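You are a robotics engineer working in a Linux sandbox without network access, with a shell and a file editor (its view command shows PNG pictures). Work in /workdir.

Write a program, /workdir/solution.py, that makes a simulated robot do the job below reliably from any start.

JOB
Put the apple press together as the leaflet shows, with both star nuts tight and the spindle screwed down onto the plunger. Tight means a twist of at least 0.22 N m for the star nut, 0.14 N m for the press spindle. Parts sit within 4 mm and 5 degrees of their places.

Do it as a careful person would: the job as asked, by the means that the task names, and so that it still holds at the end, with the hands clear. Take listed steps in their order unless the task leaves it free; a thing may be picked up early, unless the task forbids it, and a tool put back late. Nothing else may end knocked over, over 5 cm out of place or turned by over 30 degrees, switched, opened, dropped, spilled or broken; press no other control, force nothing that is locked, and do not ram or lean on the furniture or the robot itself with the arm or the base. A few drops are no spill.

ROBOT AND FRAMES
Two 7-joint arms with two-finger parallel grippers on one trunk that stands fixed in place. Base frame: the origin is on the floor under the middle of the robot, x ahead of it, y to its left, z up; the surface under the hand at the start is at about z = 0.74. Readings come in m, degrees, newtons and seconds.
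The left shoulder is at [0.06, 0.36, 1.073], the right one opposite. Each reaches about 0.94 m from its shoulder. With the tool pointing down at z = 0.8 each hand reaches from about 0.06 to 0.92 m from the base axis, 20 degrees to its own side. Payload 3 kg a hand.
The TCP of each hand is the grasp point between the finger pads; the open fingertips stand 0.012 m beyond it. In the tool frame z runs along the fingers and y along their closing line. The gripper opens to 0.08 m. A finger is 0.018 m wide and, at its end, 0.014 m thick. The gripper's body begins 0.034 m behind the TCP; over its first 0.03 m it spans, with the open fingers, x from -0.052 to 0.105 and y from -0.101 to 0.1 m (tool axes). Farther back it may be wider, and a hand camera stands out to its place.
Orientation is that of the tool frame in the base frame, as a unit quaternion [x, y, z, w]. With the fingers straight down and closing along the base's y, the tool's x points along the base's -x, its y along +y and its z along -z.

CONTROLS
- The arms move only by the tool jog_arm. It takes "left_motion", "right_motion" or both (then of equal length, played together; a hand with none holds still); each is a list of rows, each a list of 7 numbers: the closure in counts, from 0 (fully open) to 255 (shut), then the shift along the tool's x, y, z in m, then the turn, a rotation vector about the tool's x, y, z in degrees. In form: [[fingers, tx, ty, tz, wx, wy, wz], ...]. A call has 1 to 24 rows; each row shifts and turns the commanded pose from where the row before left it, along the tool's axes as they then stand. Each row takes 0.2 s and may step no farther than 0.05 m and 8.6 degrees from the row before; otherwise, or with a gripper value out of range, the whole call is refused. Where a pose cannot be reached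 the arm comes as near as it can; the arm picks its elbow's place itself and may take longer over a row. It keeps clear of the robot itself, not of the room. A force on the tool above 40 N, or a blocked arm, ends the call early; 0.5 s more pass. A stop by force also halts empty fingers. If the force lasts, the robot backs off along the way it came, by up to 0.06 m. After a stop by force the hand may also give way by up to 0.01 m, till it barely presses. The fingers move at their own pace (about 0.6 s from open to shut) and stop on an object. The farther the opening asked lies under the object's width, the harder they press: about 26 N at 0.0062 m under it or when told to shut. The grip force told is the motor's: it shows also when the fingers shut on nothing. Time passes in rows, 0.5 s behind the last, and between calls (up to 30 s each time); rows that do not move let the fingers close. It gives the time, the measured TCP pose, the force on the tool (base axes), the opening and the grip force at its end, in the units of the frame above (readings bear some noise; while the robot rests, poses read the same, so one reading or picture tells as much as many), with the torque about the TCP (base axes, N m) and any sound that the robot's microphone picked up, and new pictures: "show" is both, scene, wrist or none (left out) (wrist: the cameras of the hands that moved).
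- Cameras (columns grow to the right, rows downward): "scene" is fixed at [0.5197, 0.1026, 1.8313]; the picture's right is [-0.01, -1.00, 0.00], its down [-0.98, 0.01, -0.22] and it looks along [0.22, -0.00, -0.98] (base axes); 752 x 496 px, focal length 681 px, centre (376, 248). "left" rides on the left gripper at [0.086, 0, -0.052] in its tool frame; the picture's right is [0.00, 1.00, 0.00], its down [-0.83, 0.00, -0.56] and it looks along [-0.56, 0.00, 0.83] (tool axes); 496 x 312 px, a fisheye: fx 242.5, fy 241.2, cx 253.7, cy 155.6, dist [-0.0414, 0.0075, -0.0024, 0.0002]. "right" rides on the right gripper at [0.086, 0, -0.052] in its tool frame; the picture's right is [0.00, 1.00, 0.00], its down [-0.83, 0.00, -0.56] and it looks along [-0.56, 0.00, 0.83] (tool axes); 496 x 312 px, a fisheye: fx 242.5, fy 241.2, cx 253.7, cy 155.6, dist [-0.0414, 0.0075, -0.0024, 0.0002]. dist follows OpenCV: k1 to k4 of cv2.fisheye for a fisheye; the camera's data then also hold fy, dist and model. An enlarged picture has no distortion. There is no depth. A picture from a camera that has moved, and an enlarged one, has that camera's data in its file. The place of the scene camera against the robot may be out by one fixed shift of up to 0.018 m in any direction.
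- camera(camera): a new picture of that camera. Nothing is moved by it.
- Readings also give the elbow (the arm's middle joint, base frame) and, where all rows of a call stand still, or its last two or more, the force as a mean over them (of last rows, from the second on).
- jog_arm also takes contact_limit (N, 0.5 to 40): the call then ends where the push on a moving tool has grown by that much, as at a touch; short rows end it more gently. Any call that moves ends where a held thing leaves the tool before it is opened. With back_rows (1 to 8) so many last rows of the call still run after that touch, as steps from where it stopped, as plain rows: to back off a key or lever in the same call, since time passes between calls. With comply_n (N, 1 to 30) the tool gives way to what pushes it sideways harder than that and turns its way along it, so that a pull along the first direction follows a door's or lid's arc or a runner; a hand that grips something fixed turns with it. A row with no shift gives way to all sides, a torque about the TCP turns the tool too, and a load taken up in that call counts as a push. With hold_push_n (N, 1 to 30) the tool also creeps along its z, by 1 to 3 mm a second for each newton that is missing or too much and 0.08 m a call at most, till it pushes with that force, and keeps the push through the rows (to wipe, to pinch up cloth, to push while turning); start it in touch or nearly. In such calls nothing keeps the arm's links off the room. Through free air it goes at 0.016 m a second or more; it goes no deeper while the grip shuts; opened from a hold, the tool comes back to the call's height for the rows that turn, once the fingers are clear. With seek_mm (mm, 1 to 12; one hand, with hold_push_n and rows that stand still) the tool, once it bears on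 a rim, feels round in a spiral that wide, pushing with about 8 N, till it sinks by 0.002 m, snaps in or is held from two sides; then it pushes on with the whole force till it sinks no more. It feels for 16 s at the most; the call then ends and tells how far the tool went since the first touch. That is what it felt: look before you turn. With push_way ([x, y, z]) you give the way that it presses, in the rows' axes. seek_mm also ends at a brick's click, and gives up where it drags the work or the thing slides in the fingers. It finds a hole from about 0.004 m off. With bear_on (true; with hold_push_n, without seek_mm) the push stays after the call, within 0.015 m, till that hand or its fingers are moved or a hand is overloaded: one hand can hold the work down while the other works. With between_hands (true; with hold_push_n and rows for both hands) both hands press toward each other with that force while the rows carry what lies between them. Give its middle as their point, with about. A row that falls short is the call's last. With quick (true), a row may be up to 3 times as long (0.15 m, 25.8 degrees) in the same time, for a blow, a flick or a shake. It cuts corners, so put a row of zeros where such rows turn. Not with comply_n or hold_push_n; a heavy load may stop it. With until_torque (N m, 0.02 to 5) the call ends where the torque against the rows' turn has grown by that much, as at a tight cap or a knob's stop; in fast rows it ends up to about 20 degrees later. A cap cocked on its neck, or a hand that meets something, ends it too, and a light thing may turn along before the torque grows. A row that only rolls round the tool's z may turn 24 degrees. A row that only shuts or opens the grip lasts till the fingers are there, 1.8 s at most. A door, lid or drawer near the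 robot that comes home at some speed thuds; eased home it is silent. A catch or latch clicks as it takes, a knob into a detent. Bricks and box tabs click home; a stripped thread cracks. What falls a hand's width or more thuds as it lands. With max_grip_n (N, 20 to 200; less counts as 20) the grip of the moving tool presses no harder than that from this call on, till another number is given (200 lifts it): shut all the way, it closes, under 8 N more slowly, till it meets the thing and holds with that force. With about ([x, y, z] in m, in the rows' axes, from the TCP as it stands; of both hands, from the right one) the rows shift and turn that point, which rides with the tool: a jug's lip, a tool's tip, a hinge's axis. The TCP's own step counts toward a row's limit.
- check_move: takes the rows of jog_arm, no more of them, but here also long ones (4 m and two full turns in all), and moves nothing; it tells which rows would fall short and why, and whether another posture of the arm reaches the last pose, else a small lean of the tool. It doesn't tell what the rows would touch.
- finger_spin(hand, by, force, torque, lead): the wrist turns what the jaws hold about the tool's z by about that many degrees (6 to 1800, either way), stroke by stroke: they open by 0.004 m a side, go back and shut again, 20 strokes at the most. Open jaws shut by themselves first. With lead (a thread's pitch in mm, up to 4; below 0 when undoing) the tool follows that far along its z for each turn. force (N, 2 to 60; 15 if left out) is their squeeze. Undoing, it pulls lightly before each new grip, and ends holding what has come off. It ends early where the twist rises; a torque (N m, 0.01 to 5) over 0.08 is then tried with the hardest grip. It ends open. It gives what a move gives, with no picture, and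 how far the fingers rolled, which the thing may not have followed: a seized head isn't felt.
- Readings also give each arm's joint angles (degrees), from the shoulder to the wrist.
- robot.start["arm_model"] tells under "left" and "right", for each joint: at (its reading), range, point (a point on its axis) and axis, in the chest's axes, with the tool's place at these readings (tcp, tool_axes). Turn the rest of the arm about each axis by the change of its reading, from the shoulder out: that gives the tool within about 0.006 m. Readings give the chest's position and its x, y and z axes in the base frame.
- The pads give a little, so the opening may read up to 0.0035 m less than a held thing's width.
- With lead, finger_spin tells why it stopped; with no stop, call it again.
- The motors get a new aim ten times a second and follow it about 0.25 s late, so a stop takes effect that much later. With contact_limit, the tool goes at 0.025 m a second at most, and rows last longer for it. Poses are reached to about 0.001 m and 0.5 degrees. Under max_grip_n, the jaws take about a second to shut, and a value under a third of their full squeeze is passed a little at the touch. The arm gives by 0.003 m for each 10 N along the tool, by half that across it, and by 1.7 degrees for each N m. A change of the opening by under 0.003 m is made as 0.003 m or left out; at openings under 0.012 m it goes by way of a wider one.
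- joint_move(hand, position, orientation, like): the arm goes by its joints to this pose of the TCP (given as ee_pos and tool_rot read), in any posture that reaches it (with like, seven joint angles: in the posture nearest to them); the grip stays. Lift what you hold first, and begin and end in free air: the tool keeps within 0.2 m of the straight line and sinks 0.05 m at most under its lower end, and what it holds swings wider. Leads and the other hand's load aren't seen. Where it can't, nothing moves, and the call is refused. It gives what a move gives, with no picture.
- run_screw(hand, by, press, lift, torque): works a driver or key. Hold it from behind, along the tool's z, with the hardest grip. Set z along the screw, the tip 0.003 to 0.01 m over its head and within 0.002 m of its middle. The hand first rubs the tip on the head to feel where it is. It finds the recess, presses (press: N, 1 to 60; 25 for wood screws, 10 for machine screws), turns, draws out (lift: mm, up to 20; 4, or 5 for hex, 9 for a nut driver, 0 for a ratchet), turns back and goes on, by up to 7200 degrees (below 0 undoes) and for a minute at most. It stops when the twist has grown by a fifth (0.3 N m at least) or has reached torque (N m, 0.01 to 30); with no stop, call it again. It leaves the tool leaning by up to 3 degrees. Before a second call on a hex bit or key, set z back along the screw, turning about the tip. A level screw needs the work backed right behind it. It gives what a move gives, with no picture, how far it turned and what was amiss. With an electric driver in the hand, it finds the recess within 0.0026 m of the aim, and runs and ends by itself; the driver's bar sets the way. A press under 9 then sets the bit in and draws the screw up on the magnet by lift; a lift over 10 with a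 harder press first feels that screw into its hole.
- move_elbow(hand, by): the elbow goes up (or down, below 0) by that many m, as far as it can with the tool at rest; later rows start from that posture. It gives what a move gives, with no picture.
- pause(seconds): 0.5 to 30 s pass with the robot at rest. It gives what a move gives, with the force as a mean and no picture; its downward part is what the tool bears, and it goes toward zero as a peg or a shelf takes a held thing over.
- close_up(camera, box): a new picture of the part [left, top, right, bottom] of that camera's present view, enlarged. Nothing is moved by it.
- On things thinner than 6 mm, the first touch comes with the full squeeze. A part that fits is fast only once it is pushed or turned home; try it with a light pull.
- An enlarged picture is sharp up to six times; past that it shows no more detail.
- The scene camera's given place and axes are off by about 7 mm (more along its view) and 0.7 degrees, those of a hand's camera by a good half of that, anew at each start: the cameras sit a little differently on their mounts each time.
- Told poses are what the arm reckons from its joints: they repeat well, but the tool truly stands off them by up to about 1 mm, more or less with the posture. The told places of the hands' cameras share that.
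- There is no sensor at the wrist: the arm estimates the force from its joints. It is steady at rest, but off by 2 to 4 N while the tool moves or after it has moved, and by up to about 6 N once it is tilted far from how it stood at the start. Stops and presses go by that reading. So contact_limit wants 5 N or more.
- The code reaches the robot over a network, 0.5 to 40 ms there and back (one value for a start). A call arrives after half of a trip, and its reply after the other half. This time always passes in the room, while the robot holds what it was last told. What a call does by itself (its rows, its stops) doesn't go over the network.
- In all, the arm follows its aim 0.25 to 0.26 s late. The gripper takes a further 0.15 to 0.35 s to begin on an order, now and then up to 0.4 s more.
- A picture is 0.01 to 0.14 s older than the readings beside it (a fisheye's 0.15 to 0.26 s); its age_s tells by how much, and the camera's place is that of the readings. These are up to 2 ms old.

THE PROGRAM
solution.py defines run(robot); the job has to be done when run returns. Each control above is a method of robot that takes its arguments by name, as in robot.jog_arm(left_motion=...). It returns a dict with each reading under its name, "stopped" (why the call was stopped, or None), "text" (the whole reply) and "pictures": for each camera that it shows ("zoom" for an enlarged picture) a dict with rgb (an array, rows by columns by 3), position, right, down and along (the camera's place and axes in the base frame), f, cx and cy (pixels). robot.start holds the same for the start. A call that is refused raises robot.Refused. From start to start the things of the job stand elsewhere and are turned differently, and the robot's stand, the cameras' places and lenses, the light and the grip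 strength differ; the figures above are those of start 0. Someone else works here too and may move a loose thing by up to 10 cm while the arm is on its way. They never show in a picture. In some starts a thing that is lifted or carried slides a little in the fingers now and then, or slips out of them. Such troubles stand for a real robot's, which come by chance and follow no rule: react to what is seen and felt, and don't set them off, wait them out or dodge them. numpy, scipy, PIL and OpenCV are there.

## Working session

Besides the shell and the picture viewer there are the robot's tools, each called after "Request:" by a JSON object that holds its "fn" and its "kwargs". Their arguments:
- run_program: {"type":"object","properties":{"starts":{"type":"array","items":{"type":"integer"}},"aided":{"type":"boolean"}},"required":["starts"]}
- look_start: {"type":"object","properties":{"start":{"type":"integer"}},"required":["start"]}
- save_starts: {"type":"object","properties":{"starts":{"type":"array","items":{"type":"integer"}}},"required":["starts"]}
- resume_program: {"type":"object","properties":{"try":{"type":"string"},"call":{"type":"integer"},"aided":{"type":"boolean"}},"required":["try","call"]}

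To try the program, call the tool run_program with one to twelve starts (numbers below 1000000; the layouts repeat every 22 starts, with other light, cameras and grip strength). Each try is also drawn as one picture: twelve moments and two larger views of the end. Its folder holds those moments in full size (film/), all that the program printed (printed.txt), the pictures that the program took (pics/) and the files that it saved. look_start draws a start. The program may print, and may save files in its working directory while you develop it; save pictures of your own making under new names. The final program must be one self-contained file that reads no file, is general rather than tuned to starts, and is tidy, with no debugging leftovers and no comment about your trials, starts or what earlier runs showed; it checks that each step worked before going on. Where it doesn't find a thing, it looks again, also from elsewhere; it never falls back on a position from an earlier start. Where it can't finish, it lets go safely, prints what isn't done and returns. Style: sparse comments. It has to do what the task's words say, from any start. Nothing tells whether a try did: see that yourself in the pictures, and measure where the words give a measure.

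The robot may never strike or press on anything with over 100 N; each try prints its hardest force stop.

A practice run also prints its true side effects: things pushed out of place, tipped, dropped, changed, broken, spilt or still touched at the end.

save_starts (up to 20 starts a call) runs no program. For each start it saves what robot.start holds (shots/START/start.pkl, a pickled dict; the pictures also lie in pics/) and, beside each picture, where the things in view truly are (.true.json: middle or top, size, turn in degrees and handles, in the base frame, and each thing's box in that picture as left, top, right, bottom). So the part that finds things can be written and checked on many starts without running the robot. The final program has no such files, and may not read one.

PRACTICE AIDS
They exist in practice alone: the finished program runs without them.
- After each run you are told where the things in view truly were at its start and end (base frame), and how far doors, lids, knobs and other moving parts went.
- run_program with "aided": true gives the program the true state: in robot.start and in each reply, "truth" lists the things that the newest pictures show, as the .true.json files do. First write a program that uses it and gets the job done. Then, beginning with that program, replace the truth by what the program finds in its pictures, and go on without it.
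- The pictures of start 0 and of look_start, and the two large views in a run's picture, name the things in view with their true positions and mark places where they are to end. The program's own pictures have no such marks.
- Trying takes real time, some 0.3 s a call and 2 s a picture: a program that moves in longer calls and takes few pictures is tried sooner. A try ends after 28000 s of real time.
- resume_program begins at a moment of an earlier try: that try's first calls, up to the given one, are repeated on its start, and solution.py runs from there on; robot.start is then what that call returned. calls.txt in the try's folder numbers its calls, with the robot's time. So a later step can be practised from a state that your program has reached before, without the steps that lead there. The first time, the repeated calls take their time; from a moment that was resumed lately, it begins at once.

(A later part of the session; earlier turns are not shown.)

```bash
cd /workdir && cat src/f_kit.py src/g_plan.py
```

```text
# ---------------------------------------------------------------- the kit

class Grasp:
    """The tool's pose in a part's frame, the opening and distance to come from, and the width it then holds."""

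    def __init__(self, pose, opening, standoff, width, cost):
        self.pose, self.opening, self.standoff, self.width, self.cost = pose, opening, standoff, width, cost


# How far a threaded part goes down, its pitch in mm, and the twist it is given.
Thread = collections.namedtuple('Thread', 'travel pitch torque')


def stem_grasps(opening, standoff, width, kinds):
    """Across the part's axis; kinds are height, tilt, distance short of the axis and cost."""
    return [Grasp(backed(Pose([0, 0, z], orient(0, tilt, roll)), back), opening, standoff, width, cost)
            for z, tilt, back, cost in kinds for roll in (0, 180)]


def wall_grasps(radius, slope, width, kinds):
    """On the part's rim; kinds are height, lean along the rim and cost."""
    return [Grasp(Pose([-radius, 0, z], orient(0, slope, roll) @ ry(lean)), 0.024 + width, 0.055, width, cost)
            for z, lean, cost in kinds for roll in (90, -90) for lean in {lean, -lean}]


def resting(shape, R):
    """The pose of a shape that lies on the origin in attitude R."""
    return Pose(-(R @ shape.middle) * [1, 1, 0] - UP * (shape.surface @ R[2]).min(), R)


class Part(Thing):
    """A loose thing.

    yaws are the turns under which it looks different, tumbles the leans at which it can lie other than upright,
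    entry how far it is lowered into its place, and play how far off it may be on the way in.
    """

    def __init__(self, name, shape, yaws=(0,), tumbles=(), grasps=(), entry=0.0, play=0.0, wobble=0.003, thread=None):
        super().__init__(shape)
        self.name, self.yaws, self.leans, self.grasps = name, yaws, (0, *tumbles), grasps
        self.entry, self.play, self.wobble, self.thread = entry, play, wobble, thread
        self.spins = [Pose(R=rz(angle)) for angle in range(0, 360, 180 if shape is BEAM else 15)]
        self.ends = [Pose()] + [Pose(2 * shape.middle, rx(180))] * (shape in (TUBE, CAGE))
        self.step = np.clip(np.degrees(0.007 / shape.radius), 8, 18)
        self.last = self.seat = None
        self.seated, self.quality, self.refuted = False, 0.0, []

    def slack(self, askew=False):
        return [0.004] * 3 + [0.07] * 3 if askew else [0.004, 0.004, 0.0007, self.wobble, self.wobble, 0.1]

    def attitudes(self, leans):
        """Poses on the origin with the part's axis at these leans, in all directions."""
        return [resting(self.shape, rz(way) @ ry(lean) @ rz(yaw - way)) for lean in leans for yaw in self.yaws
                for way in span(0, 360, self.step / max(np.sin(np.radians(lean)), 0.01))[:-1]]

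    def slants(self):
        """The leans at which it may be propped on something."""
        most = 90 if len(self.ends) > 1 else 180
        return [a for a in span(0, most, self.step)[1:-1] if min(abs(a - lean) for lean in self.leans) < 50]

    def lose(self, last=None):
        self.pose, self.last = None, last or self.pose or self.last
        self.seated, self.quality = False, 0.0


def new_dish():
    grasps = wall_grasps(0.0765, 20, 0.004, [(0.023, 0, 0), (0.024, 20, 0.6)])
    return Part('juice dish', DISH, grasps=grasps, entry=0.008, play=0.002)


def new_cage():
    grasps = wall_grasps(0.0505, 0, 0.0095, [(0.062, 0, 0), (0.069, 15, 0.6), (0.077, 30, 1.5), (0.08, 45, 2)])
    return Part('cage', CAGE, tumbles=[90], grasps=grasps, entry=0.005, play=0.002)


def new_plunger():
    kinds = [(0.087, 0, 0, 0), (0.095, 20, 0, 0.4), (0.1, 40, 0, 0.8), (0.095, 65, 0, 1.2), (0.085, 75, 0, 1.4)]
    return Part('plunger', PLUNGER, tumbles=[105], grasps=stem_grasps(0.05, 0.06, 0.0335, kinds), entry=0.08, play=0.002)


def new_tube():
    kinds = [(0.098, 75, 0, 0), (0.105, 68, 0, 0.1), (0.11, 62, 0, 0.3), (0.113, 55, 0, 0.4), (0.113, 40, 0, 0.5),
             (0.113, 10, 0, 0.6), (0.098, 75, 0.005, 0.7), (0.11, 60, 0.007, 0.8)]
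    return Part('spacer tube', TUBE, tumbles=[90], grasps=stem_grasps(0.045, 0.05, 0.0205, kinds),
                entry=0.167, play=0.0012, wobble=0.015)


def new_beam():
    kinds = [(0.0145, 0, 0, 0), (0.016, 12, 0, 0.3), (0.017, 22, 0, 0.6)]
    return Part('cross beam', BEAM, range(0, 180, 5), grasps=stem_grasps(0.06, 0.05, 0.036, kinds), entry=0.034, play=0.0008)


def new_nut():
    kinds = [(0.0145, 0, 0, 0), (0.016, 15, 0, 0.2), (0.0165, 28, 0, 0.4), (0.017, 40, 0, 0.7)]
    kinds += [(0.014, tilt, 0.002, 1) for tilt in (48, 60, 75, 90, 105, 120)]
    kinds += [(0.007, tilt, 0.003, 1) for tilt in (137, 152, 180)]
    return Part('star nut', NUT, (0, 20, 40), [90, 180], stem_grasps(0.056, 0.035, 0.0355, kinds),
                entry=0.0032, play=0.0007, thread=Thread(0.009, 1.5, 0.35))


def new_spindle():
    kinds = [(0.087, 0, 0, 0), (0.088, 15, 0, 0.1), (0.09, 28, 0, 0.3), (0.091, 42, 0, 0.7), (0.087, 58, 0, 1),
             (0.087, 74, 0, 1.2), (0.087, 100, 0, 1.4)]
    grasps = stem_grasps(OPEN, 0.045, 0.052, kinds) + stem_grasps(0.04, 0.04, 0.012, [(0.018, 145, 0, 1.6)])
    return Part('spindle', SPINDLE, (0, 18, 36, 54), [75, 180], grasps,
                entry=0.026, play=0.0015, wobble=0.04, thread=Thread(0.012, 2, 0.28))


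# ---------------------------------------------------------------- planning

HOVER = 0.028
Plan = collections.namedtuple('Plan', 'cost arm grasp source target pick place')


def cheapest(options):
    return sorted(options, key=first)


def spare(body, things):
    return min([body.gap(thing) for thing in things], default=0.04)


def height(body):
    return body.surface[:, 2].min() - TABLE


def room(arm, tool, width, things, table=True):
    """How much the hand and arm have to spare at a tool pose."""
    least = np.inf
    for link, margin in zip(arm.links(tool, width), (0.001, 0.005, 0.005, 0.008, 0.012)):
        least = min(least, spare(link, things) - margin, height(link) - margin if table else np.inf)
        if least < -0.01:
            break
    return least


def access(arm, grasp, tools, rise, things):
    """Of the tools, the best one that the open hand can back out of and the shut one rise from; as (cost, tool)."""
    best = np.inf, None
    for strain, tool in cheapest((arm.strain(t), t) for t in tools if arm.reaches(t)):
        if strain + 0.02 >= best[0]:
            break
        stops = [(backed(tool, d), grasp.opening) for d in span(0, grasp.standoff, 0.02)]
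        stops += [(tool.raised(h), grasp.width) for h in span(0, rise, 0.025)[1:]]
        cost = strain if room(arm, tool, grasp.opening, []) > 0 else np.inf
        for pose, width in stops:
            if cost >= best[0]:
                break
            least = room(arm, pose, width, things, table=False) if arm.reaches(pose) else -1
            cost = max(cost, strain + 40 * max(0.012 - least, 0)) if least > 0 else np.inf
        if cost < best[0] and any(room(arm, tool.raised(h), grasp.opening, things, False) < 0 for h in (0.08, 0.12, 0.16)):
            cost += 0.6
        best = min(best, (cost, tool), key=first)
    return best


def lift(part, pose, things):
    """How far a part has to rise to be free."""
    return next((h for h in span(0.03, 0.24, 0.01) if spare(Thing(part.shape, pose.raised(h)), things) > 0.006), 0.24)


class Site:
    """A part at a pose among other things, and the best access to it there for each arm and grasp."""

    def __init__(self, part, pose, things, rise=None, cost=0.0):
        if part.shape is not BEAM and 5 < pose.lean < 175:
            pose = Pose(pose.p, rz(heading(pose.axis)) @ ry(pose.lean))
        self.part, self.pose, self.things, self.cost = part, pose, things, cost
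        self.rise = lift(part, pose, things) if rise is None else rise
        self.known = {}

    def access(self, arm, grasp):
        if (arm, grasp) not in self.known:
            tools = [self.pose @ spin @ grasp.pose for spin in self.part.spins]
            self.known[arm, grasp] = access(arm, grasp, tools, self.rise, self.things)
        return self.known[arm, grasp]


def transfers(arms, source, target):
    """The plans by which one hand takes a part from one site to another."""
    plans = []
    for grasp, arm in itertools.product(sorted(source.part.grasps, key=lambda g: g.cost), arms):
        bound = min([plan.cost for plan in plans], default=np.inf) + 0.2 - target.cost
        if grasp.cost < bound and grasp.cost + source.access(arm, grasp)[0] < bound and target.access(arm, grasp)[1]:
            (taking, pick), (giving, place) = source.access(arm, grasp), target.access(arm, grasp)
            plans.append(Plan(grasp.cost + taking + giving + target.cost, arm, grasp, source, target, pick, place))
    return cheapest(plans)


def ways(a, b, lanes, loaded):
    """Corners between two points; a load is rather carried low, an empty hand above all that is loose."""
    apart = norm((a - b)[:2])
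    found = [[]] if apart < 0.05 else []
    for z in span(min(a[2], b[2]) if loaded else TABLE + 0.24, TABLE + 0.42, 0.03):
        up, over = (np.array([x, y, max(z, least + 0.014 * loaded)]) for x, y, least in (a, b))
        found.append([up, over])
        for d in grid((-0.06, 0, 0.06), (-0.06, 0, 0.06), [0])[[1, 3, 5, 7]]:
            found += [[up, over + d], [up, over + d, b + d], [up + d, over], [a + d, up + d, over]]
        for x in lanes:
            near, far = [x, a[1], up[2]], [x, b[1], z]
            found += [[up, far, [x, b[1], over[2]], over], [up, near, far, [x, b[1], over[2]], over]]
        if loaded:
            found.append([[a[0], a[1], max(up[2], over[2])], over])
            for x, y, _ in (b + (a - b) * short / apart for short in (0.08, 0.13, 0.18) if short < apart):
                found.append([up, [x, y, up[2]], [x, y, over[2]], over])

    def cost(corners):
        P = np.array([a, *corners, b])
        legs = np.diff(P, axis=0)
        return norm(legs) @ (1 + 10 * loaded * ((P[1:, 2] + P[:-1, 2]) / 2 - TABLE))
    distinct = {np.round(corners, 3).tobytes(): corners for corners in found}.values()
    return sorted(distinct, key=cost)


def route(arm, goal, things, lanes):
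    """Tool poses that lead clear of everything to the goal, or None."""
    part = arm.load
    about = arm.grip.at(part.shape.middle) if part else np.zeros(3)
    width = max(arm.width, arm.opening)
    other = arm.other.links(arm.other.pose, arm.other.width)

    def free(tool):
        least = min(room(arm, tool, width, things), room(arm, tool, width, other, table=False) - 0.012)
        if part:
            for sag, margin in ((0, 0.005), (0.018 if part.shape.bounds[1, 2] < 0.08 else 0.028, 0)):
                body = Thing(part.shape, (tool @ arm.grip).raised(-sag))
                least = min(least, spare(body, things + other) - margin, height(body) - margin)
        return least

    ends = [(tool.p, free(tool) - 0.001) for tool in (arm.aim, goal)]
    for wanted, growth in ((0.011, 0.15), (0.002, 0.03)):
        for corners in ways(arm.aim.at(about), goal.at(about), lanes, bool(part)):
            poses = arm.sweep(arm.aim, corners, goal, about, 0.025)
            if (all(arm.spare_reach(tool) > 0.002 for tool in poses)
                    and all(free(tool) >= min(wanted, *(least + growth * norm(tool.p - p) for p, least in ends))
                            for tool in poses[len(poses) // 2::5] + poses)):
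                poses = arm.sweep(arm.aim, corners, goal, about, 0.025 if part else 0.04)
                if arm.can_follow(poses):
                    return poses
    return None


def vantages(arm, subject, things, keep_clear, rival):
    """Rated tool poses from which the free hand's camera sees a thing, and from another side than a rival eye."""
    toward = heading(subject.middle - arm.shoulder)
    for yaw, tilt, distance in grid(span(-60, 60, 20), (12, 28, 42), (0.2, 0.26, 0.33)):
        tool = facing(subject.middle, distance, orient(toward + yaw, tilt))
        if not arm.reaches(tool) or room(arm, tool, OPEN, things) < 0.018 or room(arm, tool, OPEN, keep_clear) < 0.02:
            continue
        eye = (tool @ CAMERA).p
        P = subject.pose.at(subject.shape.contours(subject.pose.local(eye))[::3, :3])
        hidden = np.any([thing.hides(P, eye) for thing in [subject, *things, *keep_clear[:5]]], 0).mean()
        alike = (unit(subject.middle - rival) @ unit(subject.middle - eye)) ** 2
        yield 0.5 * arm.strain(tool) + 3 * hidden + alike + 3 * distance, arm, tool
```

```bash
cd /workdir && cat src/h_bench.py
```

```text
# ---------------------------------------------------------------- the bench: what is where, and getting about

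FAINT, LIKELY, SURE = 0.3, 0.36, 0.55
CLOSE_REACHES = (14, 9, 5, 3, 2)
TILES = grid(span(0.55, 1.05, 0.1), span(-0.5, 0.8, 0.1), [TABLE])
# Where the two hands stand to see the whole table: first from the front, then from other sides.
STATIONS = [
    (Pose([0.58, 0.36, 1.14], orient()), Pose([0.58, -0.17, 1.14], orient())),
    (Pose([0.7, 0.5, 1.1], orient(-75)), Pose([0.7, -0.32, 1.1], orient(75))),
    (Pose([0.56, 0.55, 1.12], orient(20)), Pose([0.56, 0.03, 1.12], orient())),
    (Pose([0.6, 0.15, 1.12], orient()), Pose([0.58, -0.42, 1.12], orient(-10)))]
# Distance and tool attitude of the views of the base from which each camera's mounting is found.
CALIBRATION = {
    'left': [(0.34, 0, 0, 0), (0.34, -90, 0, 0), (0.3, 0, 34, 180), (0.34, 45, 5, 0), (0.36, -25, 20, 0)],
    'right': [(0.34, 30, 0, 0), (0.35, 85, 10, 0), (0.3, 35, 34, 180), (0.34, -15, 10, 0), (0.38, 40, 22, 0)]}


def plausible(part, body, things, give):
    """Whether a part can be there: borne by something, inside nothing, and not where it was sought in vain."""
    if any(norm(body.middle - place) < 0.012 for place in part.refuted):
        return False
    if part.seat and norm(body.pose.p - part.seat.p) < 0.015 and body.pose.lean < 10:
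        return True
    gaps = [body.gap(t) for t in things]
    inside = [gap < -give and not (t.shape is BLOCK and body.shape in (TUBE, SPINDLE) and body.pose.lean < 10)
              or t.shape is body.shape and norm(body.middle - t.middle) < 0.012 for gap, t in zip(gaps, things)]
    return not any(inside) and height(body) > -give and min(height(body), *gaps) < 2 * give


class Bench:
    def __init__(self, robot):
        self.robot = robot
        self.arms = left, right = Arm(robot, 'left'), Arm(robot, 'right')
        left.other, right.other = right, left
        self.base = Part('base', BASE, range(0, 180, 6))
        self.block = Part('peg block', BLOCK, range(0, 180, 6))
        self.leaflet = Thing(LEAFLET)
        self.dish, self.cage, self.plunger = new_dish(), new_cage(), new_plunger()
        self.beam, self.spindle = new_beam(), new_spindle()
        self.tubes, self.nuts = [new_tube(), new_tube()], [new_nut(), new_nut()]
        self.parts = [self.beam, self.dish, self.cage, self.spindle, self.plunger, *self.nuts, *self.tubes]
        self.area = None

    def things(self, *but):
        return [t for t in (self.base, self.block, self.leaflet, *self.parts) if t.pose and t not in but]

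    # Getting about.

    def way_to(self, arm, goal):
        lanes = [self.base.pose.p[0] - d for d in (0.125, 0.175)] if self.base.pose else []
        return route(arm, goal, self.things(arm.load), lanes)

    def travel(self, arm, goal, opening=None, poses=None):
        arm.opening = arm.opening if opening is None else opening
        if norm(arm.aim.p - goal.p) < 0.001 and norm(rotvec(arm.aim.R.T @ goal.R)) < 0.01:
            return
        poses = poses or self.way_to(arm, goal)
        if not poses and not arm.other.load and norm(arm.other.aim.p - self.parking(arm.other).p) > 0.01:
            self.park(arm.other)
            poses = self.way_to(arm, goal)
        if not poses:
            raise Trouble(f'no free way for the {arm.side} hand')
        if arm.follow(poses):
            arm.other.rest()
            raise Trouble(f'the {arm.side} hand was stopped on its way')
        arm.arrive(goal)

    def parking(self, arm):
        return Pose([0.5, 0.46 * arm.sign, 1.1], orient())

    def park(self, arm):
        self.travel(arm, self.parking(arm), OPEN)

    def take_stations(self, station):
        for arm, goal in sorted(zip(self.arms, station), key=lambda pair: pair[0].sign * (pair[0].aim.p - pair[1].p)[1]):
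            self.travel(arm, goal, OPEN)
        return [arm.look_ahead(1) for arm in self.arms]

    def watch(self, arms, subject, rival, stops=()):
        """Bring one of the free hands' cameras to bear on a thing, clear of the other hand at its coming stops."""
        options = []
        for arm in arms:
            busy = [link for tool in [arm.other.pose, *stops] for link in arm.other.links(tool, OPEN)]
            options += vantages(arm, subject, self.things(subject), busy, rival)
        for _, arm, tool in cheapest(options)[:12]:
            arm.opening = OPEN
            poses = arm.can_follow(arm.sweep(arm.aim, [], tool)) and self.way_to(arm, tool)
            if poses:
                self.travel(arm, tool, poses=poses)
                return arm
        raise Trouble(f'no place to see the {subject.name} from')

    # Seeing.

    def calibrate(self):
        """Find the base, and from several views of it how each camera sits on its hand."""
        slack = [0.01, 0.01, 0.001, 0.002, 0.002, 0.05]
        seeds = [Pose(tile, rz(yaw)) for tile in TILES for yaw in self.base.yaws]
        for station in STATIONS:
            wide = self.take_stations(station)
            found = [Thing(BASE, pose) for view in wide for _, pose in scan([view], BASE, seeds, square(0.05, 0.005), 0.005)[:3]]
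            rated = []
            for base in found:
                for view in wide:
                    view.shift[:] = 0
                rated.append((rate(wide, base, slack, drift=0.006, reaches=(10, 6, 3, 2)), base.pose))
            quality, pose = max(rated, key=first, default=(0, None))
            if quality < LIKELY:
                continue
            views = []
            for arm in self.arms:
                self.park(arm.other)
                for distance, *attitude in CALIBRATION[arm.side]:
                    self.travel(arm, facing(pose.at([0, 0, 0.05]), distance, orient(*attitude)))
                    views.append(arm.look_ahead(0.22))
            base = Thing(BASE, pose)
            if fit(views, base, slack, drift=0.006, reaches=(20, 14, 10, 6, 3)) > 0.45:
                fit(views, base, slack, drift=0.0004, reaches=(8, 7, 6, 4, 3, 2), mounts=True)
                self.base.pose = base.pose
                return
        raise GiveUp('the base was not found')

    def find_leaflet(self, views):
        seeds = [Pose(tile + UP * 0.133, rz(yaw - 90) @ rx(60)) for tile in TILES + [0.1, 0, 0] for yaw in span(-40, 40, 5)]
        quality, pose = recognise(views, LEAFLET, seeds, square(0.05, 0.008), 0.01, [0.01, 0.01, 0.003, 0.02, 0.02, 0.05])
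        self.leaflet.pose = pose if quality > SURE else None

    def levels(self, place, part):
        """The heights above the table on which a thing may have come to lie near a place."""
        tops = [TABLE] + [thing.pose.at(solid.bounds[1])[2] for thing in self.things(part, self.leaflet)
                          for solid in thing.shape.solids
                          if norm((thing.middle - place)[:2]) < thing.shape.radius + 0.04 and np.ptp(solid.bounds[:, 1]) > 0.03]
        return [low for low in tops[1:] if not any(0 < low - top < 0.006 for top in tops)]

    def searches(self, part):
        """Seed poses and shifts about them for a part whose place is not known; the likelier ones first."""
        def on(places, leans):
            return [pose.moved(place) for pose in part.attitudes(leans) for place in places], square(0.05, 0.004)

        holes = {TUBE: (PEGS, BLOCK_TOP), SPINDLE: (SOCKETS, 0.004)}.get(part.shape)
        if holes and self.block.pose:
            yield [self.block.pose @ Pose([x, 0, holes[1]], rz(yaw)) for x in holes[0] for yaw in part.yaws], square(0.008, 0.002)
        if part.last:
            near = square(0.1, 0.1) + [*part.last.at(part.shape.middle)[:2], TABLE]
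            yield [part.last, part.seat or part.last], grid(*[span(-0.012, 0.012, 0.004)] * 3)
            yield on(near, part.leans)
            yield on([[*place[:2], z] for place in near for z in self.levels(place, part)], part.leans)
        yield on(TILES, [0])
        if part.last:
            yield on(TILES, part.leans[1:])

    def best_fit(self, part, seeds, shifts, scanned, views):
        """The pose about the seeds that the views bear out best, as (quality, pose)."""
        others, askew = self.things(part), bool(part.last)
        trials = (Thing(part.shape, pose) for _, pose in scan(scanned, part.shape, seeds, shifts, 0.003, others))
        rated = [(0.0, None)]
        for trial in itertools.islice((t for t in trials if plausible(part, t, others, 0.008)), 12 if askew else 6):
            quality = rate(views, trial, part.slack(askew), others)
            if plausible(part, trial, others, 0.004):
                rated.append((quality, trial.pose))
        return max(rated, key=first)

    def find(self, part, wide, views):
        for seeds, shifts in self.searches(part):
            quality, pose = self.best_fit(part, seeds, shifts, wide, views)
            if quality > LIKELY:
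                part.pose = pose
                if not part.last or self.examine(part):
                    return

    def examine(self, part):
        """Look closely from two sides at a part that was lost; returns whether it is there, whichever way up."""
        views, eye = [], part.middle
        try:
            for _ in range(2):
                arm = self.watch(self.arms, part, eye)
                views.append(arm.look(part.surface, 0.04))
                eye = views[-1].camera.p
        except Trouble as trouble:
            print('trouble:', trouble)

        def best(leans):
            seeds = [pose.moved(part.middle - pose.at(part.shape.middle)) for pose in part.attitudes(leans)]
            reach = np.clip(0.4 * part.shape.radius, 0.012, 0.024)
            return self.best_fit(part, seeds, grid(*[span(-reach, reach, 0.004)] * 3), views, views)

        quality, pose = max((best([lean]) for lean in part.leans), key=first) if views else (0.0, None)
        if views and (quality < SURE or height(Thing(part.shape, pose)) > 0.002):
            propped = best(part.slants())
            quality, pose = propped if propped[0] > quality + 0.02 else (quality, pose)
        if quality < LIKELY:
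            part.refuted.append(part.middle)
        part.pose = pose if quality >= LIKELY else None
        if part.pose and height(part) < 0.0025:
            part.pose = pose.raised(-height(part))
        return bool(part.pose)

    def refresh(self, views, part):
        """A part that the views should show, but do not show in its place, is lost."""
        others = self.things(part)
        if exposure(views, part, others) > 0.25:
            trial = Thing(part.shape, part.pose)
            quality = rate(views, trial, part.slack(), others)
            part.quality = part.quality or quality
            if quality < max(0.72 * part.quality, FAINT) or norm(trial.middle - part.middle) > 0.006:
                part.lose()

    def survey(self, needed):
        """Look the table over and find what has moved; from other places too, while a part is missing."""
        loose = [self.block] + [part for part in self.parts if not part.seated]
        wide, views = [], []
        for part in loose:
            part.refuted = []
        for station in STATIONS:
            wide += self.take_stations(station)
            views += wide[-2:] + [arm.look_ahead(0.18) for arm in self.arms]
            if not self.leaflet.pose:
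                self.find_leaflet(wide)
            for part in loose:
                if part.pose and station is STATIONS[0]:
                    self.refresh(views, part)
            for part in loose:
                if not part.pose:
                    self.find(part, wide, views)
            if all(part.pose for part in loose):
                break
        if not any(part.pose for part in needed):
            raise Trouble(f'the {needed[0].name} was not found')
        corners = np.vstack([t.surface[:, :2] for t in self.things(self.leaflet)])
        self.area = self.area or (corners.min(0), corners.max(0))

    def measure(self, arm, views, marks=()):
        """Find how the part sits in the hand; returns how far it has slid since it was last seen."""
        part = arm.load
        before = arm.pose @ arm.grip
        held = before.local(arm.pose.p)
        others = self.things(part)
        options = dict(marks=marks, screens=[t for t in others if t not in marks], drift=0.0008 * bool(marks))

        def rated(pose):
            trial = Thing(part.shape, pose)
            quality = fit(views, trial, [0.002] * 3 + [0.03] * 3, reaches=CLOSE_REACHES, **options)
            slide = trial.pose.at(held) - arm.pose.p
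            return quality - 6 * norm(np.r_[slide[:2], max(slide[2], 0)]), trial.pose

        quality, pose = rated(before)
        if quality < SURE:
            seeds = [before.turned(turn(np.radians(a) * arm.pose.R[:, 1]), arm.pose.p) for a in span(-60, 60, 6)]
            shifts = grid(span(-0.036, 0.036, 0.003), [0], span(-0.036, 0.036, 0.003)) @ arm.pose.R.T
            shifts = shifts[(shifts[:, 2] < 0.005) & (norm(shifts[:, :2]) < 0.012)]
            slid = max((rated(p) for _, p in scan(views, part.shape, seeds, shifts, 0.002, others)[:6]), key=first, default=(0,))
            quality, pose = slid if slid[0] > quality + 0.04 else (quality, pose)
        if quality < 0.22:
            raise Trouble(f'the {part.name} cannot be made out in the hand')
        part.pose, arm.grip = pose, arm.pose.inverse() @ pose
        return norm(pose.at(held) - arm.pose.p)
```

```bash
cd /workdir && cat src/i_job.py src/zdev.py rep.py show.sh build.sh
```

```text
# ---------------------------------------------------------------- the job

ATTEMPTS = 8
# Where a part is tried when it does not go in, in units of its play.
OFFSETS = [(0, 0), (0, 0)] + [(r * np.cos(a), r * np.sin(a)) for r in (1, 2) for a in np.radians([0, 180, 60, 240, 120, 300])]
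# A part that is set down at this lean tips onto its side.
TIPPING = 107


def offset(part, seat):
    """How far a part is beside and above a seat, and how far it leans."""
    pose = max((part.pose @ end for end in part.ends), key=lambda p: p.axis[2])
    return norm((pose.p - seat.p)[:2]), pose.p[2] - seat.p[2], pose.lean


def sits(part, seat):
    beside, above, lean = offset(part, seat)
    twist = abs(wrap(part.pose.yaw - seat.yaw, 180)) if part.shape is BEAM else 0
    travel = part.thread.travel if part.thread else 0
    return beside < 0.0032 and -0.0025 - travel < above < 0.0025 and max(lean, twist) < 4.5


def squared(part, pose, seat):
    """The seat, turned about its axis as little as the part allows from the given pose."""
    R = swing(pose.axis, seat.axis) @ pose.R
    if part.shape is BEAM:
        R = turn(seat.axis * np.radians(wrap(seat.yaw - heading(R[:, 0]), 180))) @ R
    return Pose(seat.p, R)


class Job(Bench):
    def __init__(self, robot):
        super().__init__(robot)
        base = self.base
        self.undone = [
            ('dish on the base', self.install, [self.dish], base, [0, 0, PLATE]),
            ('cage in the dish', self.install, [self.cage], base, [0, 0, PLATE + 0.004]),
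            ('plunger in the cage', self.install, [self.plunger], self.cage, [0, 0, 0.005]),
            *[('spacer tube on its rod', self.install, self.tubes, base, [x, 0, PLATE]) for x in ENDS],
            ('cross beam on the tubes', self.install, [self.beam], base, [0, 0, 0.15]),
            *[('star nut tight', self.fasten, self.nuts, base, [x, 0, 0.181]) for x in ENDS],
            ('spindle screwed down', self.fasten, [self.spindle], self.beam, [0, 0, 0.004])]

    def assemble(self):
        self.persist(self.calibrate)
        while self.undone:
            self.persist(*self.undone[0][1:])
            del self.undone[0]

    def persist(self, action, *details):
        for _ in range(ATTEMPTS):
            try:
                return action(*details)
            except (Trouble, self.robot.Refused) as trouble:
                print('trouble:', trouble)
                self.recover()
        raise GiveUp('too many attempts failed')

    # Choosing.

    def workable(self, plans):
        for plan in cheapest(plans)[:6]:
            arm = plan.arm
            if arm.can_follow(arm.sweep(arm.aim, [], plan.pick)) and arm.can_follow(arm.sweep(arm.aim, [], plan.place)):
                return plan
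        return None

    def spots(self, part, near, lean):
        """Free resting poses on the part of the table where the kit was laid out, nearest first."""
        low, high = self.area
        places = sorted(grid(span(low[0], high[0], 0.04), span(low[1], high[1], 0.04), [TABLE]), key=lambda p: norm(p - near))
        yaws = range(0, 360, 30) if lean % 180 or part.shape is BEAM else [0]
        bodies = (Thing(part.shape, resting(part.shape, rz(yaw) @ ry(lean)).moved(place)) for place in places for yaw in yaws)
        free = (b.pose for b in bodies if (b.surface[:, :2] > low).all() and spare(b, self.things(part)) > 0.025)
        return itertools.islice(free, 120)

    def choose(self, parts, seat):
        """A plan to the seat; else to a spot from which there is one; else to any spot, more upright if possible."""
        options = []
        for part in parts:
            others = self.things(part)
            # A tube may slide the last bit down its rod by itself, where the hand cannot follow.
            targets = [Site(part, seat.raised(short), others, part.entry + HOVER - short, 30 * short)
                       for short in ((0, 0.012, 0.024) if part.shape is TUBE else (0,))]
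            ends = [part.pose @ end for end in part.ends]
            options += [(Site(part, pose, others), targets) for pose in ends if pose.lean < 120 or len(ends) == 1]
        plan = self.workable([p for source, targets in options for t in targets for p in transfers(self.arms, source, t)])
        for onward, (source, targets) in itertools.product((True, False), options):
            part, midway = source.part, (source.pose.p + seat.p) / 2 - [0.1, 0, 0]
            leans = [lean for lean in (*part.leans[:2], TIPPING)[:3 - onward] if lean < source.pose.lean + 10]
            for spot in (spot for lean in leans for spot in self.spots(part, midway, lean)):
                if plan:
                    return plan
                between = Site(part, spot, source.things)
                plans = transfers(self.arms, source, between)
                if plans and (not onward or transfers(self.arms, between, targets[0])):
                    plan = self.workable(plans)
        if not plan:
            for part in parts:
                part.lose()
            raise Trouble(f'no way to bring the {parts[0].name} to its place')
        return plan

    # Handling.

    def spot_check(self, arm, part):
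        """See from the hand whether a part is where it was; returns how far it is off."""
        before = part.middle
        trial = Thing(part.shape, part.pose)
        if rate([arm.look(part.surface, 0.04)], trial, part.slack(), self.things(part), reaches=CLOSE_REACHES) < FAINT:
            part.lose()
            raise Trouble(f'the {part.name} is not where it was')
        part.pose = trial.pose
        return norm(part.middle - before)

    def come_to(self, arm, part, grasp, tool):
        """Bring the open fingers about a part."""
        aimed_at = part.pose.local(tool.p)
        self.travel(arm, backed(tool, grasp.standoff), grasp.opening)
        for step, limit, leeway in ((0.008, 8, 0.012), (0.002, 6, 0.006)):
            if self.spot_check(arm, part) > leeway:
                raise Trouble(f'the {part.name} has moved')
            goal = Pose(part.pose.at(aimed_at), tool.R)
            if step > 0.005:
                arm.move(backed(goal, grasp.standoff))
            if norm(goal.p - arm.aim.p) > 0.001 and arm.feel(goal, step, limit) and norm(goal.p - arm.pose.p) > 0.003:
                part.lose()
                raise Trouble(f'the fingers met something at the {part.name}')

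    def pick(self, plan):
        arm, part, grasp = plan.arm, plan.source.part, plan.grasp
        part.pose = min((part.pose @ end for end in part.ends), key=lambda pose: norm(pose.p - plan.source.pose.p))
        if norm(arm.other.pose.p - plan.pick.p) < 0.4:
            self.park(arm.other)
        self.come_to(arm, part, grasp, plan.pick)
        arm.set_opening(0)
        if abs(arm.width - grasp.width) > min(0.005, 0.6 * grasp.width):
            arm.set_opening(grasp.opening)
            part.lose()
            raise Trouble(f'the {part.name} was not gripped')
        arm.load, arm.grasp, arm.grip = part, grasp, arm.pose.inverse() @ part.pose
        clear = height(part) + plan.source.rise
        for _ in range(3):
            if arm.move(arm.aim.raised(clear - height(part)), 0.008):
                self.let_go(arm)
                raise Trouble(f'the {part.name} does not come free')
            slid = self.measure(arm, [arm.look(part.surface)])
            pads = part.pose.local(arm.pose.at([[0, side * (arm.width / 2 - 0.002), 0] for side in (-1, 1)]))
            if slid > 0.006 and part.shape.distance(pads).max() > 0.002:
                self.let_go(arm)
                raise Trouble(f'the {part.name} has slid to the fingertips')
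            if height(part) > clear - 0.006:
                break

    def lower(self, arm, goal, start, beyond=0.004):
        """Lower the load from start above the goal till it bears on something."""
        for stop, step in ((start - 0.012, 0.002), (0.008, 0.005), (-beyond, 0.002)):
            if -beyond <= stop < arm.aim.p[2] - goal.p[2] and arm.feel(goal.raised(stop), step):
                break

    def release(self, arm):
        arm.load = None
        arm.set_opening(arm.grasp.opening)
        if arm.move(backed(arm.aim, arm.grasp.standoff), 0.01):
            raise Trouble('the open hand is caught')

    def put_down(self, arm, tool):
        part = arm.load
        tool = tool.raised(-height(Thing(part.shape, tool @ arm.grip)))
        self.travel(arm, tool.raised(0.035))
        self.lower(arm, tool, 0.035, 0.008)
        part.pose, part.quality = part.pose.raised(-height(part)), 0.0
        self.release(arm)
        if part.pose.lean > 3:
            part.lose()

    def views_of(self, part, arms):
        views = [arm.look(part.surface) for arm in arms]
        if part.shape in (TUBE, BEAM):
            mouths = [[x, 0, 0] for x in ENDS] if part.shape is BEAM else [[0, 0, 0]]
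            views += [arms[-1].look(part.pose.at(mouth), 0.05) for mouth in mouths]
        return views

    def insert(self, plan, support):
        """Line the held part up with its seat, lower it in and let go."""
        arm, part, target = plan.arm, plan.arm.load, plan.target.pose
        hover = plan.target.rise
        brink = hover - HOVER + 0.005

        def lined_up():
            return squared(part, plan.place @ arm.grip, target) @ arm.grip.inverse()

        self.travel(arm, lined_up().raised(hover))
        stops = [lined_up().raised(h) for h in span(0, hover, 0.04)] + [backed(lined_up(), arm.grasp.standoff)]
        self.watch([arm.other], part, (arm.pose @ CAMERA).p, stops)
        for x, y in OFFSETS:
            self.measure(arm, self.views_of(part, (arm, arm.other)), [support])
            goal = lined_up().moved(part.play * np.array([x, y, 0]))
            if not all(arm.spare_reach(tool) > 0 and room(arm, tool, arm.width, self.things(part)) > -0.004
                       for tool in (goal.raised(h) for h in span(0, brink, 0.025))):
                raise Trouble(f'the {part.name} sits too far askew in the hand')
            arm.settle(goal.raised(brink), arm.grip.p)
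            self.lower(arm, goal, brink, 0.004 * (target.p[2] == part.seat.p[2]))
            if offset(part, target)[1] < 0.0016:
                break
            arm.move(goal.raised(hover), 0.006)
        else:
            raise Trouble(f'the {part.name} does not go in')
        part.pose = squared(part, part.pose, part.seat)
        self.release(arm)
        self.inspect(part, support, self.views_of(part, (arm, arm.other)))

    def inspect(self, part, support, views):
        trial = Thing(part.shape, part.pose)
        quality = fit(views, trial, [0.002] * 3 + [0.02] * 3, [support], self.things(part, support), CLOSE_REACHES, 0.0008)
        part.pose = trial.pose
        if quality < FAINT or not sits(part, part.seat):
            part.lose()
            raise Trouble(f'the {part.name} is not seen to sit right')

    def install(self, parts, support, place):
        """Bring one of the parts to its seat; returns that part."""
        seat = support.pose @ Pose(place)
        loose = [part for part in parts if not part.seated]
        for part in loose:
            part.seat = seat
        for _ in range(6):
            if not any(part.pose and sits(part, seat) for part in loose):
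                self.survey(loose)
            for part in loose:
                if part.pose and sits(part, seat):
                    pose = max((part.pose @ end for end in part.ends), key=lambda p: p.axis[2])
                    part.pose = squared(part, pose, Pose([*pose.p[:2], pose.p[2] if part.thread else seat.p[2]], seat.R))
                    part.seated = True
                    return part
            plan = self.choose([part for part in loose if part.pose], seat)
            plan.grasp.cost += 0.35  # should this fail, another grasp gets its turn
            self.pick(plan)
            if norm((plan.target.pose.p - seat.p)[:2]) < 0.001:
                self.insert(plan, support)
            else:
                self.put_down(plan.arm, plan.place)
        raise Trouble(f'the {parts[0].name} has not reached its place')

    def fasten(self, parts, support, place):
        """Set a threaded part in its place, unless it is there already, and screw it tight."""
        seat = support.pose @ Pose(place)
        started = [part for part in parts if part.seated and sits(part, seat)]
        part = started[0] if started else self.install(parts, support, place)
        grasp, (travel, pitch, torque) = part.grasps[0], part.thread
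        site = Site(part, part.pose, self.things(part), 0)
        (_, tool), arm = min(((site.access(arm, grasp), arm) for arm in self.arms), key=lambda option: option[0][0])
        if not tool:
            raise GiveUp(f'neither hand can turn the {part.name}')
        self.park(arm.other)
        self.come_to(arm, part, grasp, tool)
        for call in range(8):
            arm.read(self.robot.finger_spin(hand=arm.side, by=720, force=20, torque=torque, lead=pitch))
            arm.aim, arm.shift, arm.opening = arm.pose, None, grasp.opening
            stopped = arm.stopped
            view = self.follow_thread(arm, part, support)
            arm.move(Pose(part.pose.at(grasp.pose.p) - view.shift, swing(arm.aim.axis, -UP) @ arm.aim.R), 0.005)
            depth = seat.p[2] - part.pose.p[2]
            if stopped and depth > travel - 0.0015 and self.wrench(arm, grasp, torque):
                arm.move(backed(arm.aim, grasp.standoff), 0.01)
                return
            if call and depth < 0.002:
                part.lose()
                raise Trouble(f'the {part.name} does not take its thread')
        raise Trouble(f'the {part.name} does not come tight')

    def follow_thread(self, arm, part, support):
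        """See how far down its thread a part has come."""
        view = arm.look(part.surface, 0.04)
        screens = self.things(part, support)
        seeds = [Pose(part.seat.p, rz(yaw)) for yaw in range(0, 72, 6)]
        rated = [(0.0, None)]
        for _, pose in scan([view], part.shape, seeds, grid([0], [0], span(-0.015, 0.004, 0.001)), 0.001, self.things(part))[:3]:
            trial = Thing(part.shape, pose)
            slack = [0.0005, 0.0005, 0.003, 0.01, 0.01, 0.1]
            rated.append((fit([view], trial, slack, [support], screens, CLOSE_REACHES, 0.0008), trial.pose))
        quality, pose = max(rated, key=first)
        if quality < FAINT:
            part.lose()
            raise Trouble(f'the {part.name} is not seen on its thread')
        part.pose = Pose([*part.seat.p[:2], pose.p[2]], rz(pose.yaw))
        return view

    def wrench(self, arm, grasp, torque):
        """Twist on in small steps with the hardest grip; returns whether the part held against the torque."""
        idle = arm.moment[2]
        arm.set_opening(0)
        for _ in range(24):
            arm.follow([arm.aim @ Pose(R=rz(0.5))])
            held = arm.moment[2] - idle > torque
            if held:
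                break
        arm.set_opening(grasp.opening)
        return held

    # Getting out of trouble.

    def set_aside(self, arm):
        """Put the held part on a free spot, however it sits in the hand."""
        part = arm.load
        others = self.things(part)
        self.measure(arm, [arm.look(part.surface)])
        for lean in part.leans:
            for spot in self.spots(part, part.middle, lean):
                poses = [squared(part, part.pose, spot)] + [spot @ spin for spin in part.spins]
                tool = access(arm, arm.grasp, [pose @ arm.grip.inverse() for pose in poses], 0.03, others)[1]
                if tool:
                    return self.put_down(arm, tool)
        raise Trouble(f'no place to put the {part.name}')

    def let_go(self, arm):
        """Lower the load where it is till it bears, and open."""
        part = arm.load
        arm.feel(arm.aim.raised(-height(part) - 0.005), 0.004)
        part.lose()
        self.release(arm)

    def recover(self):
        """Empty the hands and draw them back."""
        for arm, remedy in itertools.product(self.arms, (self.set_aside, self.let_go)):
            try:
                if arm.load:
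                    remedy(arm)
            except (Trouble, self.robot.Refused) as trouble:
                print('trouble:', trouble)
        for arm in self.arms:
            if not arm.load and (room(arm, arm.pose, OPEN, self.things()) < 0.02 or arm.pose.p[2] < TABLE + 0.24):
                if arm.opening < 0.02:
                    arm.set_opening(min(arm.width + 0.024, OPEN))
                arm.feel(backed(arm.aim, 0.05), 0.005, 10)


def run(robot):
    job = Job(robot)
    try:
        job.assemble()
    except GiveUp as reason:
        print(f'stopped, as {reason}; not done: ' + ', '.join(step[0] for step in job.undone))
        job.recover()
    for arm in job.arms:
        try:
            job.park(arm)
        except Trouble as trouble:
            print('trouble:', trouble)


# ======================= development hooks (not part of the final program)
import pickle, time, sys, traceback
np.set_printoptions(precision=1, suppress=True, linewidth=200)
LOG, TAG, T0, ROBOT, JOB = [], [''], time.time(), [None], [None]
NAMES = {'juice dish': 'juice dish', 'cage': 'slatted cage', 'plunger': 'press plunger', 'spacer tube': 'spacer tube', 'cross beam': 'cross beam', 'star nut': 'star nut', 'spindle': 'press spindle', 'peg block': 'peg block', 'base': 'apple press base'}
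OUT = open('dev.txt', 'w')
def say(*a):
    print('%4.0f' % (time.time() - T0), *a, file=OUT, flush=True)
def mm(v): return ','.join('%.1f' % (x * 1000) for x in np.atleast_1d(v))
def desc(t):
    lean = np.degrees(np.arccos(-t.axis[2]))
    return f'({mm(t.p)}) lean{lean:.0f}@{heading(t.axis):.0f} camdir{t.yaw:.0f}'
TRUTH = [[]]
class Spy:
    def __init__(s, robot): s.r = robot; s.start = robot.start; s.Refused = robot.Refused; s.n = 0; s.t = 0
    def __getattr__(s, name):
        f = getattr(s.r, name)
        def g(**k):
            r = f(**k); s.n += 1; s.last = r; s.t = r.get('time', s.t)
            if r.get('truth'): TRUTH[0] = r['truth']
            if name == 'check_move' and 'fall short' in r['text']: say('   check_move:', r['text'][:200].replace('\n', ' '))
            if name == 'finger_spin' or r.get('stopped') and 'contact_limit' not in k and 'until_torque' not in k or 'heard' in r['text']:
                say('   call', s.n, name, [l for l in r['text'].split('\n') if l.startswith(('stop', 'fingers r', 'heard')) or 'heard' in l])
            return r
        return g
def true_of(part):
    c = [t for t in TRUTH[0] if t['name'] == NAMES.get(getattr(part, 'name', ''))]
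    if not c or not part.pose: return ''
    t = min(c, key=lambda t: norm(np.array(t['centre']) - part.middle))
    return f" | true-est {mm(np.array(t['centre']) - part.middle)} tilt {t['tilt']}"
def pose_of(t): return t.pose and (t.pose.p, t.pose.R)
_V = View.__init__
def _init(self, picture, tool, width, mount, shift, screens=()):
    _V(self, picture, tool, width, mount, shift, screens)
    job = JOB[0]; self.n = len(LOG)
    LOG.append(dict(tag=TAG[0], pic=picture, p=tool.p, R=tool.R, w=width, hand='left' if mount is job.arms[0].mount else 'right', mount=mount, call=ROBOT[0].n,
                    other=[(s.pose.p, s.pose.R) for s in screens[:1]], arms=[(a.pose.p, a.pose.R, a.width) for a in job.arms], truth=TRUTH[0],
                    things=[(getattr(t, 'name', 'leaflet'), pose_of(t)) for t in (job.base, job.block, job.leaflet, *job.parts)]))
View.__init__ = _init
QUAL = []
_fit = fit
def fit(views, thing, *a, **k):
    q = _fit(views, thing, *a, **k); QUAL.append(q); return q
def hook(cls, name, after=None, before=None):
    f = getattr(cls, name)
    def g(self, *a, **k):
        old = TAG[0]; TAG[0] = name; t = time.time(); n0 = len(QUAL); v0 = len(LOG)
        if before: before(self, *a, **k)
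        try:
            r = f(self, *a, **k)
        except (Trouble, GiveUp) as e:
            if not getattr(e, 'said', 0): say(f'!! {name}: {e}', 'q', np.round(QUAL[n0:][-6:], 2).tolist(), f'call {ROBOT[0].n} view {len(LOG) - 1}'); e.said = 1
            raise
        finally:
            TAG[0] = old
        if after:
            s = after(self, r, *a, **k)
            if s is not None: say(name, s, 'q' + ','.join('%.2f' % q for q in QUAL[n0:][-7:]) if QUAL[n0:] and name not in ('survey', 'calibrate', 'find', 'best_fit', 'examine', 'install', 'pick') else '', f'[{time.time() - t:.0f}s c{ROBOT[0].n} v{len(LOG) - 1}]')
        return r
    setattr(cls, name, g)
def state(p): return f'{p.name} ({mm(p.pose.p)}) lean{p.pose.lean:.1f}' + true_of(p) if p.pose else p.name + ' None'
hook(Bench, 'calibrate', lambda s, r: f'{mm(s.base.pose.p)} yaw {s.base.pose.yaw:.2f} q{QUAL[-1]:.2f} L {mm(s.arms[0].mount)} R {mm(s.arms[1].mount)}')
hook(Bench, 'find', lambda s, r, p, *v: state(p))
hook(Bench, 'best_fit', lambda s, r, p, seeds, *v: f'{p.name} seeds {len(seeds)} -> {r[0]:.2f}' + (f' ({mm(r[1].at(p.shape.middle))}) lean{r[1].lean:.0f}' if r[1] else ''))
hook(Bench, 'examine', lambda s, r, p: state(p))
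hook(Bench, 'find_leaflet', lambda s, r, v: s.leaflet.pose and mm(s.leaflet.pose.p))
hook(Bench, 'refresh', lambda s, r, v, p: None if p.pose else p.name + ' LOST')
hook(Bench, 'survey')
hook(Bench, 'watch', lambda s, arm, *a: arm.side + desc(arm.pose))
hook(Bench, 'measure', lambda s, r, arm, views, *a: state(arm.load) + f' slid {mm(r)} shifts ' + ' '.join(mm(v.shift) for v in views[:2]))
hook(Job, 'choose', lambda s, r, ps, seat: f'{r.source.part.name} {r.arm.side} grasp{r.source.part.grasps.index(r.grasp)} cost {r.cost:.2f} pick{desc(r.pick)} place{desc(r.place)}' + (f' RELAY lean{r.target.pose.lean:.0f}' if norm((r.target.pose.p - seat.p)[:2]) > 0.001 else ''))
hook(Job, 'spot_check', lambda s, r, arm, p: state(p) + f' off {mm(r)}')
hook(Job, 'come_to'); hook(Job, 'insert'); hook(Job, 'install', lambda s, r, *a: r.name); hook(Job, 'fasten'); hook(Job, 'recover'); hook(Bench, 'travel')
hook(Job, 'set_aside', lambda s, r, arm: desc(arm.pose)); hook(Job, 'let_go', lambda s, r, arm: desc(arm.pose))
hook(Job, 'pick', lambda s, r, plan: f'w {mm(plan.arm.width)}')
hook(Job, 'lower', lambda s, r, arm, goal, *a: f'at {mm(arm.pose.p - goal.p)} stopped {bool(arm.stopped)} F {ROBOT[0].last.get(arm.side + "_ft_force")}')
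hook(Job, 'inspect', lambda s, r, p, *a: state(p) + f' off {mm(p.pose.p - p.seat.p)}')
hook(Job, 'follow_thread', lambda s, r, arm, p, *a: state(p) + f' tool {mm(arm.pose.p)} shift {mm(r.shift)}')
hook(Job, 'wrench', lambda s, r, arm, *a: f'{r} Mz ' + ' '.join(WR), lambda s, arm, *a: (WR.clear(), WR.append('%.2f' % arm.moment[2])))
WR = []
_follow = Arm.follow
def follow(self, poses, **o):
    r = _follow(self, poses, **o)
    if TAG[0] == 'wrench': WR.append('%.2f@%.1f' % (self.moment[2], self.pose.yaw))
    return r
Arm.follow = follow
_B = Bench.__init__
def _binit(self, robot): JOB[0] = self; _B(self, robot)
Bench.__init__ = _binit
_run = run
def run(robot):
    ROBOT[0] = Spy(robot)
    try:
        _run(ROBOT[0])
    except Exception:
        say(traceback.format_exc()); print(traceback.format_exc()[-700:])
    finally:
        say('END undone', [u[0] for u in JOB[0].undone], 'calls', ROBOT[0].n, 'views', len(LOG), 'robot time', ROBOT[0].t)
        for l in LOG: l['pic'] = {**l['pic'], 'rgb': cv2.imencode('.jpg', l['pic']['rgb'], [cv2.IMWRITE_JPEG_QUALITY, 97])[1]}
        pickle.dump(LOG, open('log.pkl', 'wb'))
# offline replay helpers
import glob,pickle,sys,time
for f in sorted(glob.glob('/workdir/src/[a-i]_*.py')): exec(compile(open(f).read(),f,'exec'))
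from mont import mont
np.set_printoptions(precision=4,suppress=True,linewidth=200)
def mm(v): return ','.join('%.1f' % (x * 1000) for x in np.atleast_1d(v))
class Robot:
    def __init__(s): s.start=pickle.load(open('/workdir/shots/0/start.pkl','rb'))
def load(run):
    L=pickle.load(open(glob.glob(f'/workdir/runs/{run}*/log.pkl')[0],'rb'))
    for l in L: l['pic']['rgb']=cv2.imdecode(l['pic']['rgb'],1)
    return L
def job_at(l):
    j=Job(Robot())
    for t,(n,p) in zip((j.base,j.block,j.leaflet,*j.parts),l['things']): t.pose=p and Pose(*p)
    for a,(p,R,w) in zip(j.arms,l['arms']): a.pose=a.aim=Pose(p,R); a.width=w
    return j
def view(l):
    j=job_at(l); o=j.arms[l['hand']=='left']
    return View(l['pic'],Pose(l['p'],l['R']),l['w'],l['mount'].copy(),np.zeros(3),o.links(o.pose,o.width))
def draw(view,things,screens=(),scale=1):
    im=np.clip(view.rgb[...,::-1],0,255).astype(np.uint8).copy()
    if scale!=1: im=cv2.resize(im,None,fx=scale,fy=scale,interpolation=cv2.INTER_CUBIC)
    for t in things:
        E=view.contours(t,[o for o in list(things)+list(screens) if o is not t])
        for u in (view.project(t.pose.at(E[:,:3]))+0.5)*scale-0.5:
            cv2.circle(im,(int(round(u[0]*16)),int(round(u[1]*16))),14,(255,255,0),-1,cv2.LINE_AA,4)
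    return im
if __name__=='__main__':
    L=load(sys.argv[1]); ims=[]
    for i in map(int,sys.argv[2:]):
        l=L[i]; j=job_at(L[min(i+1,len(L)-1)] if 0 else l); v=view(l)
        im=draw(v,j.things(j.leaflet)); cv2.putText(im,f"{i} {l['tag']} {l['hand']}",(5,15),0,0.5,(255,255,255),1); ims.append(im)
    mont(ims,'/workdir/v/a.png',min(len(ims),3),1 if len(ims)<=6 else 0.7)
#!/bin/bash
# show.sh RUN [regex to drop]
grep -v -E "^ *[0-9]+ (watch|best_fit|find_leaflet|spot_check|pick|install${2:+|$2})" /workdir/runs/$1*/dev.txt | sed -E 's/ shifts [-0-9., ]+ q/ q/; s/camdir/c/g; s/true-est/t-e/; s/lean/l/g' | cut -c1-200
#!/bin/bash
cd /workdir
if [ "$1" = final ]; then cat src/[a-i]_*.py > solution.py; else cat src/[a-i]_*.py src/zdev.py $@ > solution.py; fi
python3 -c "compile(open('solution.py').read(),'solution.py','exec')"
```

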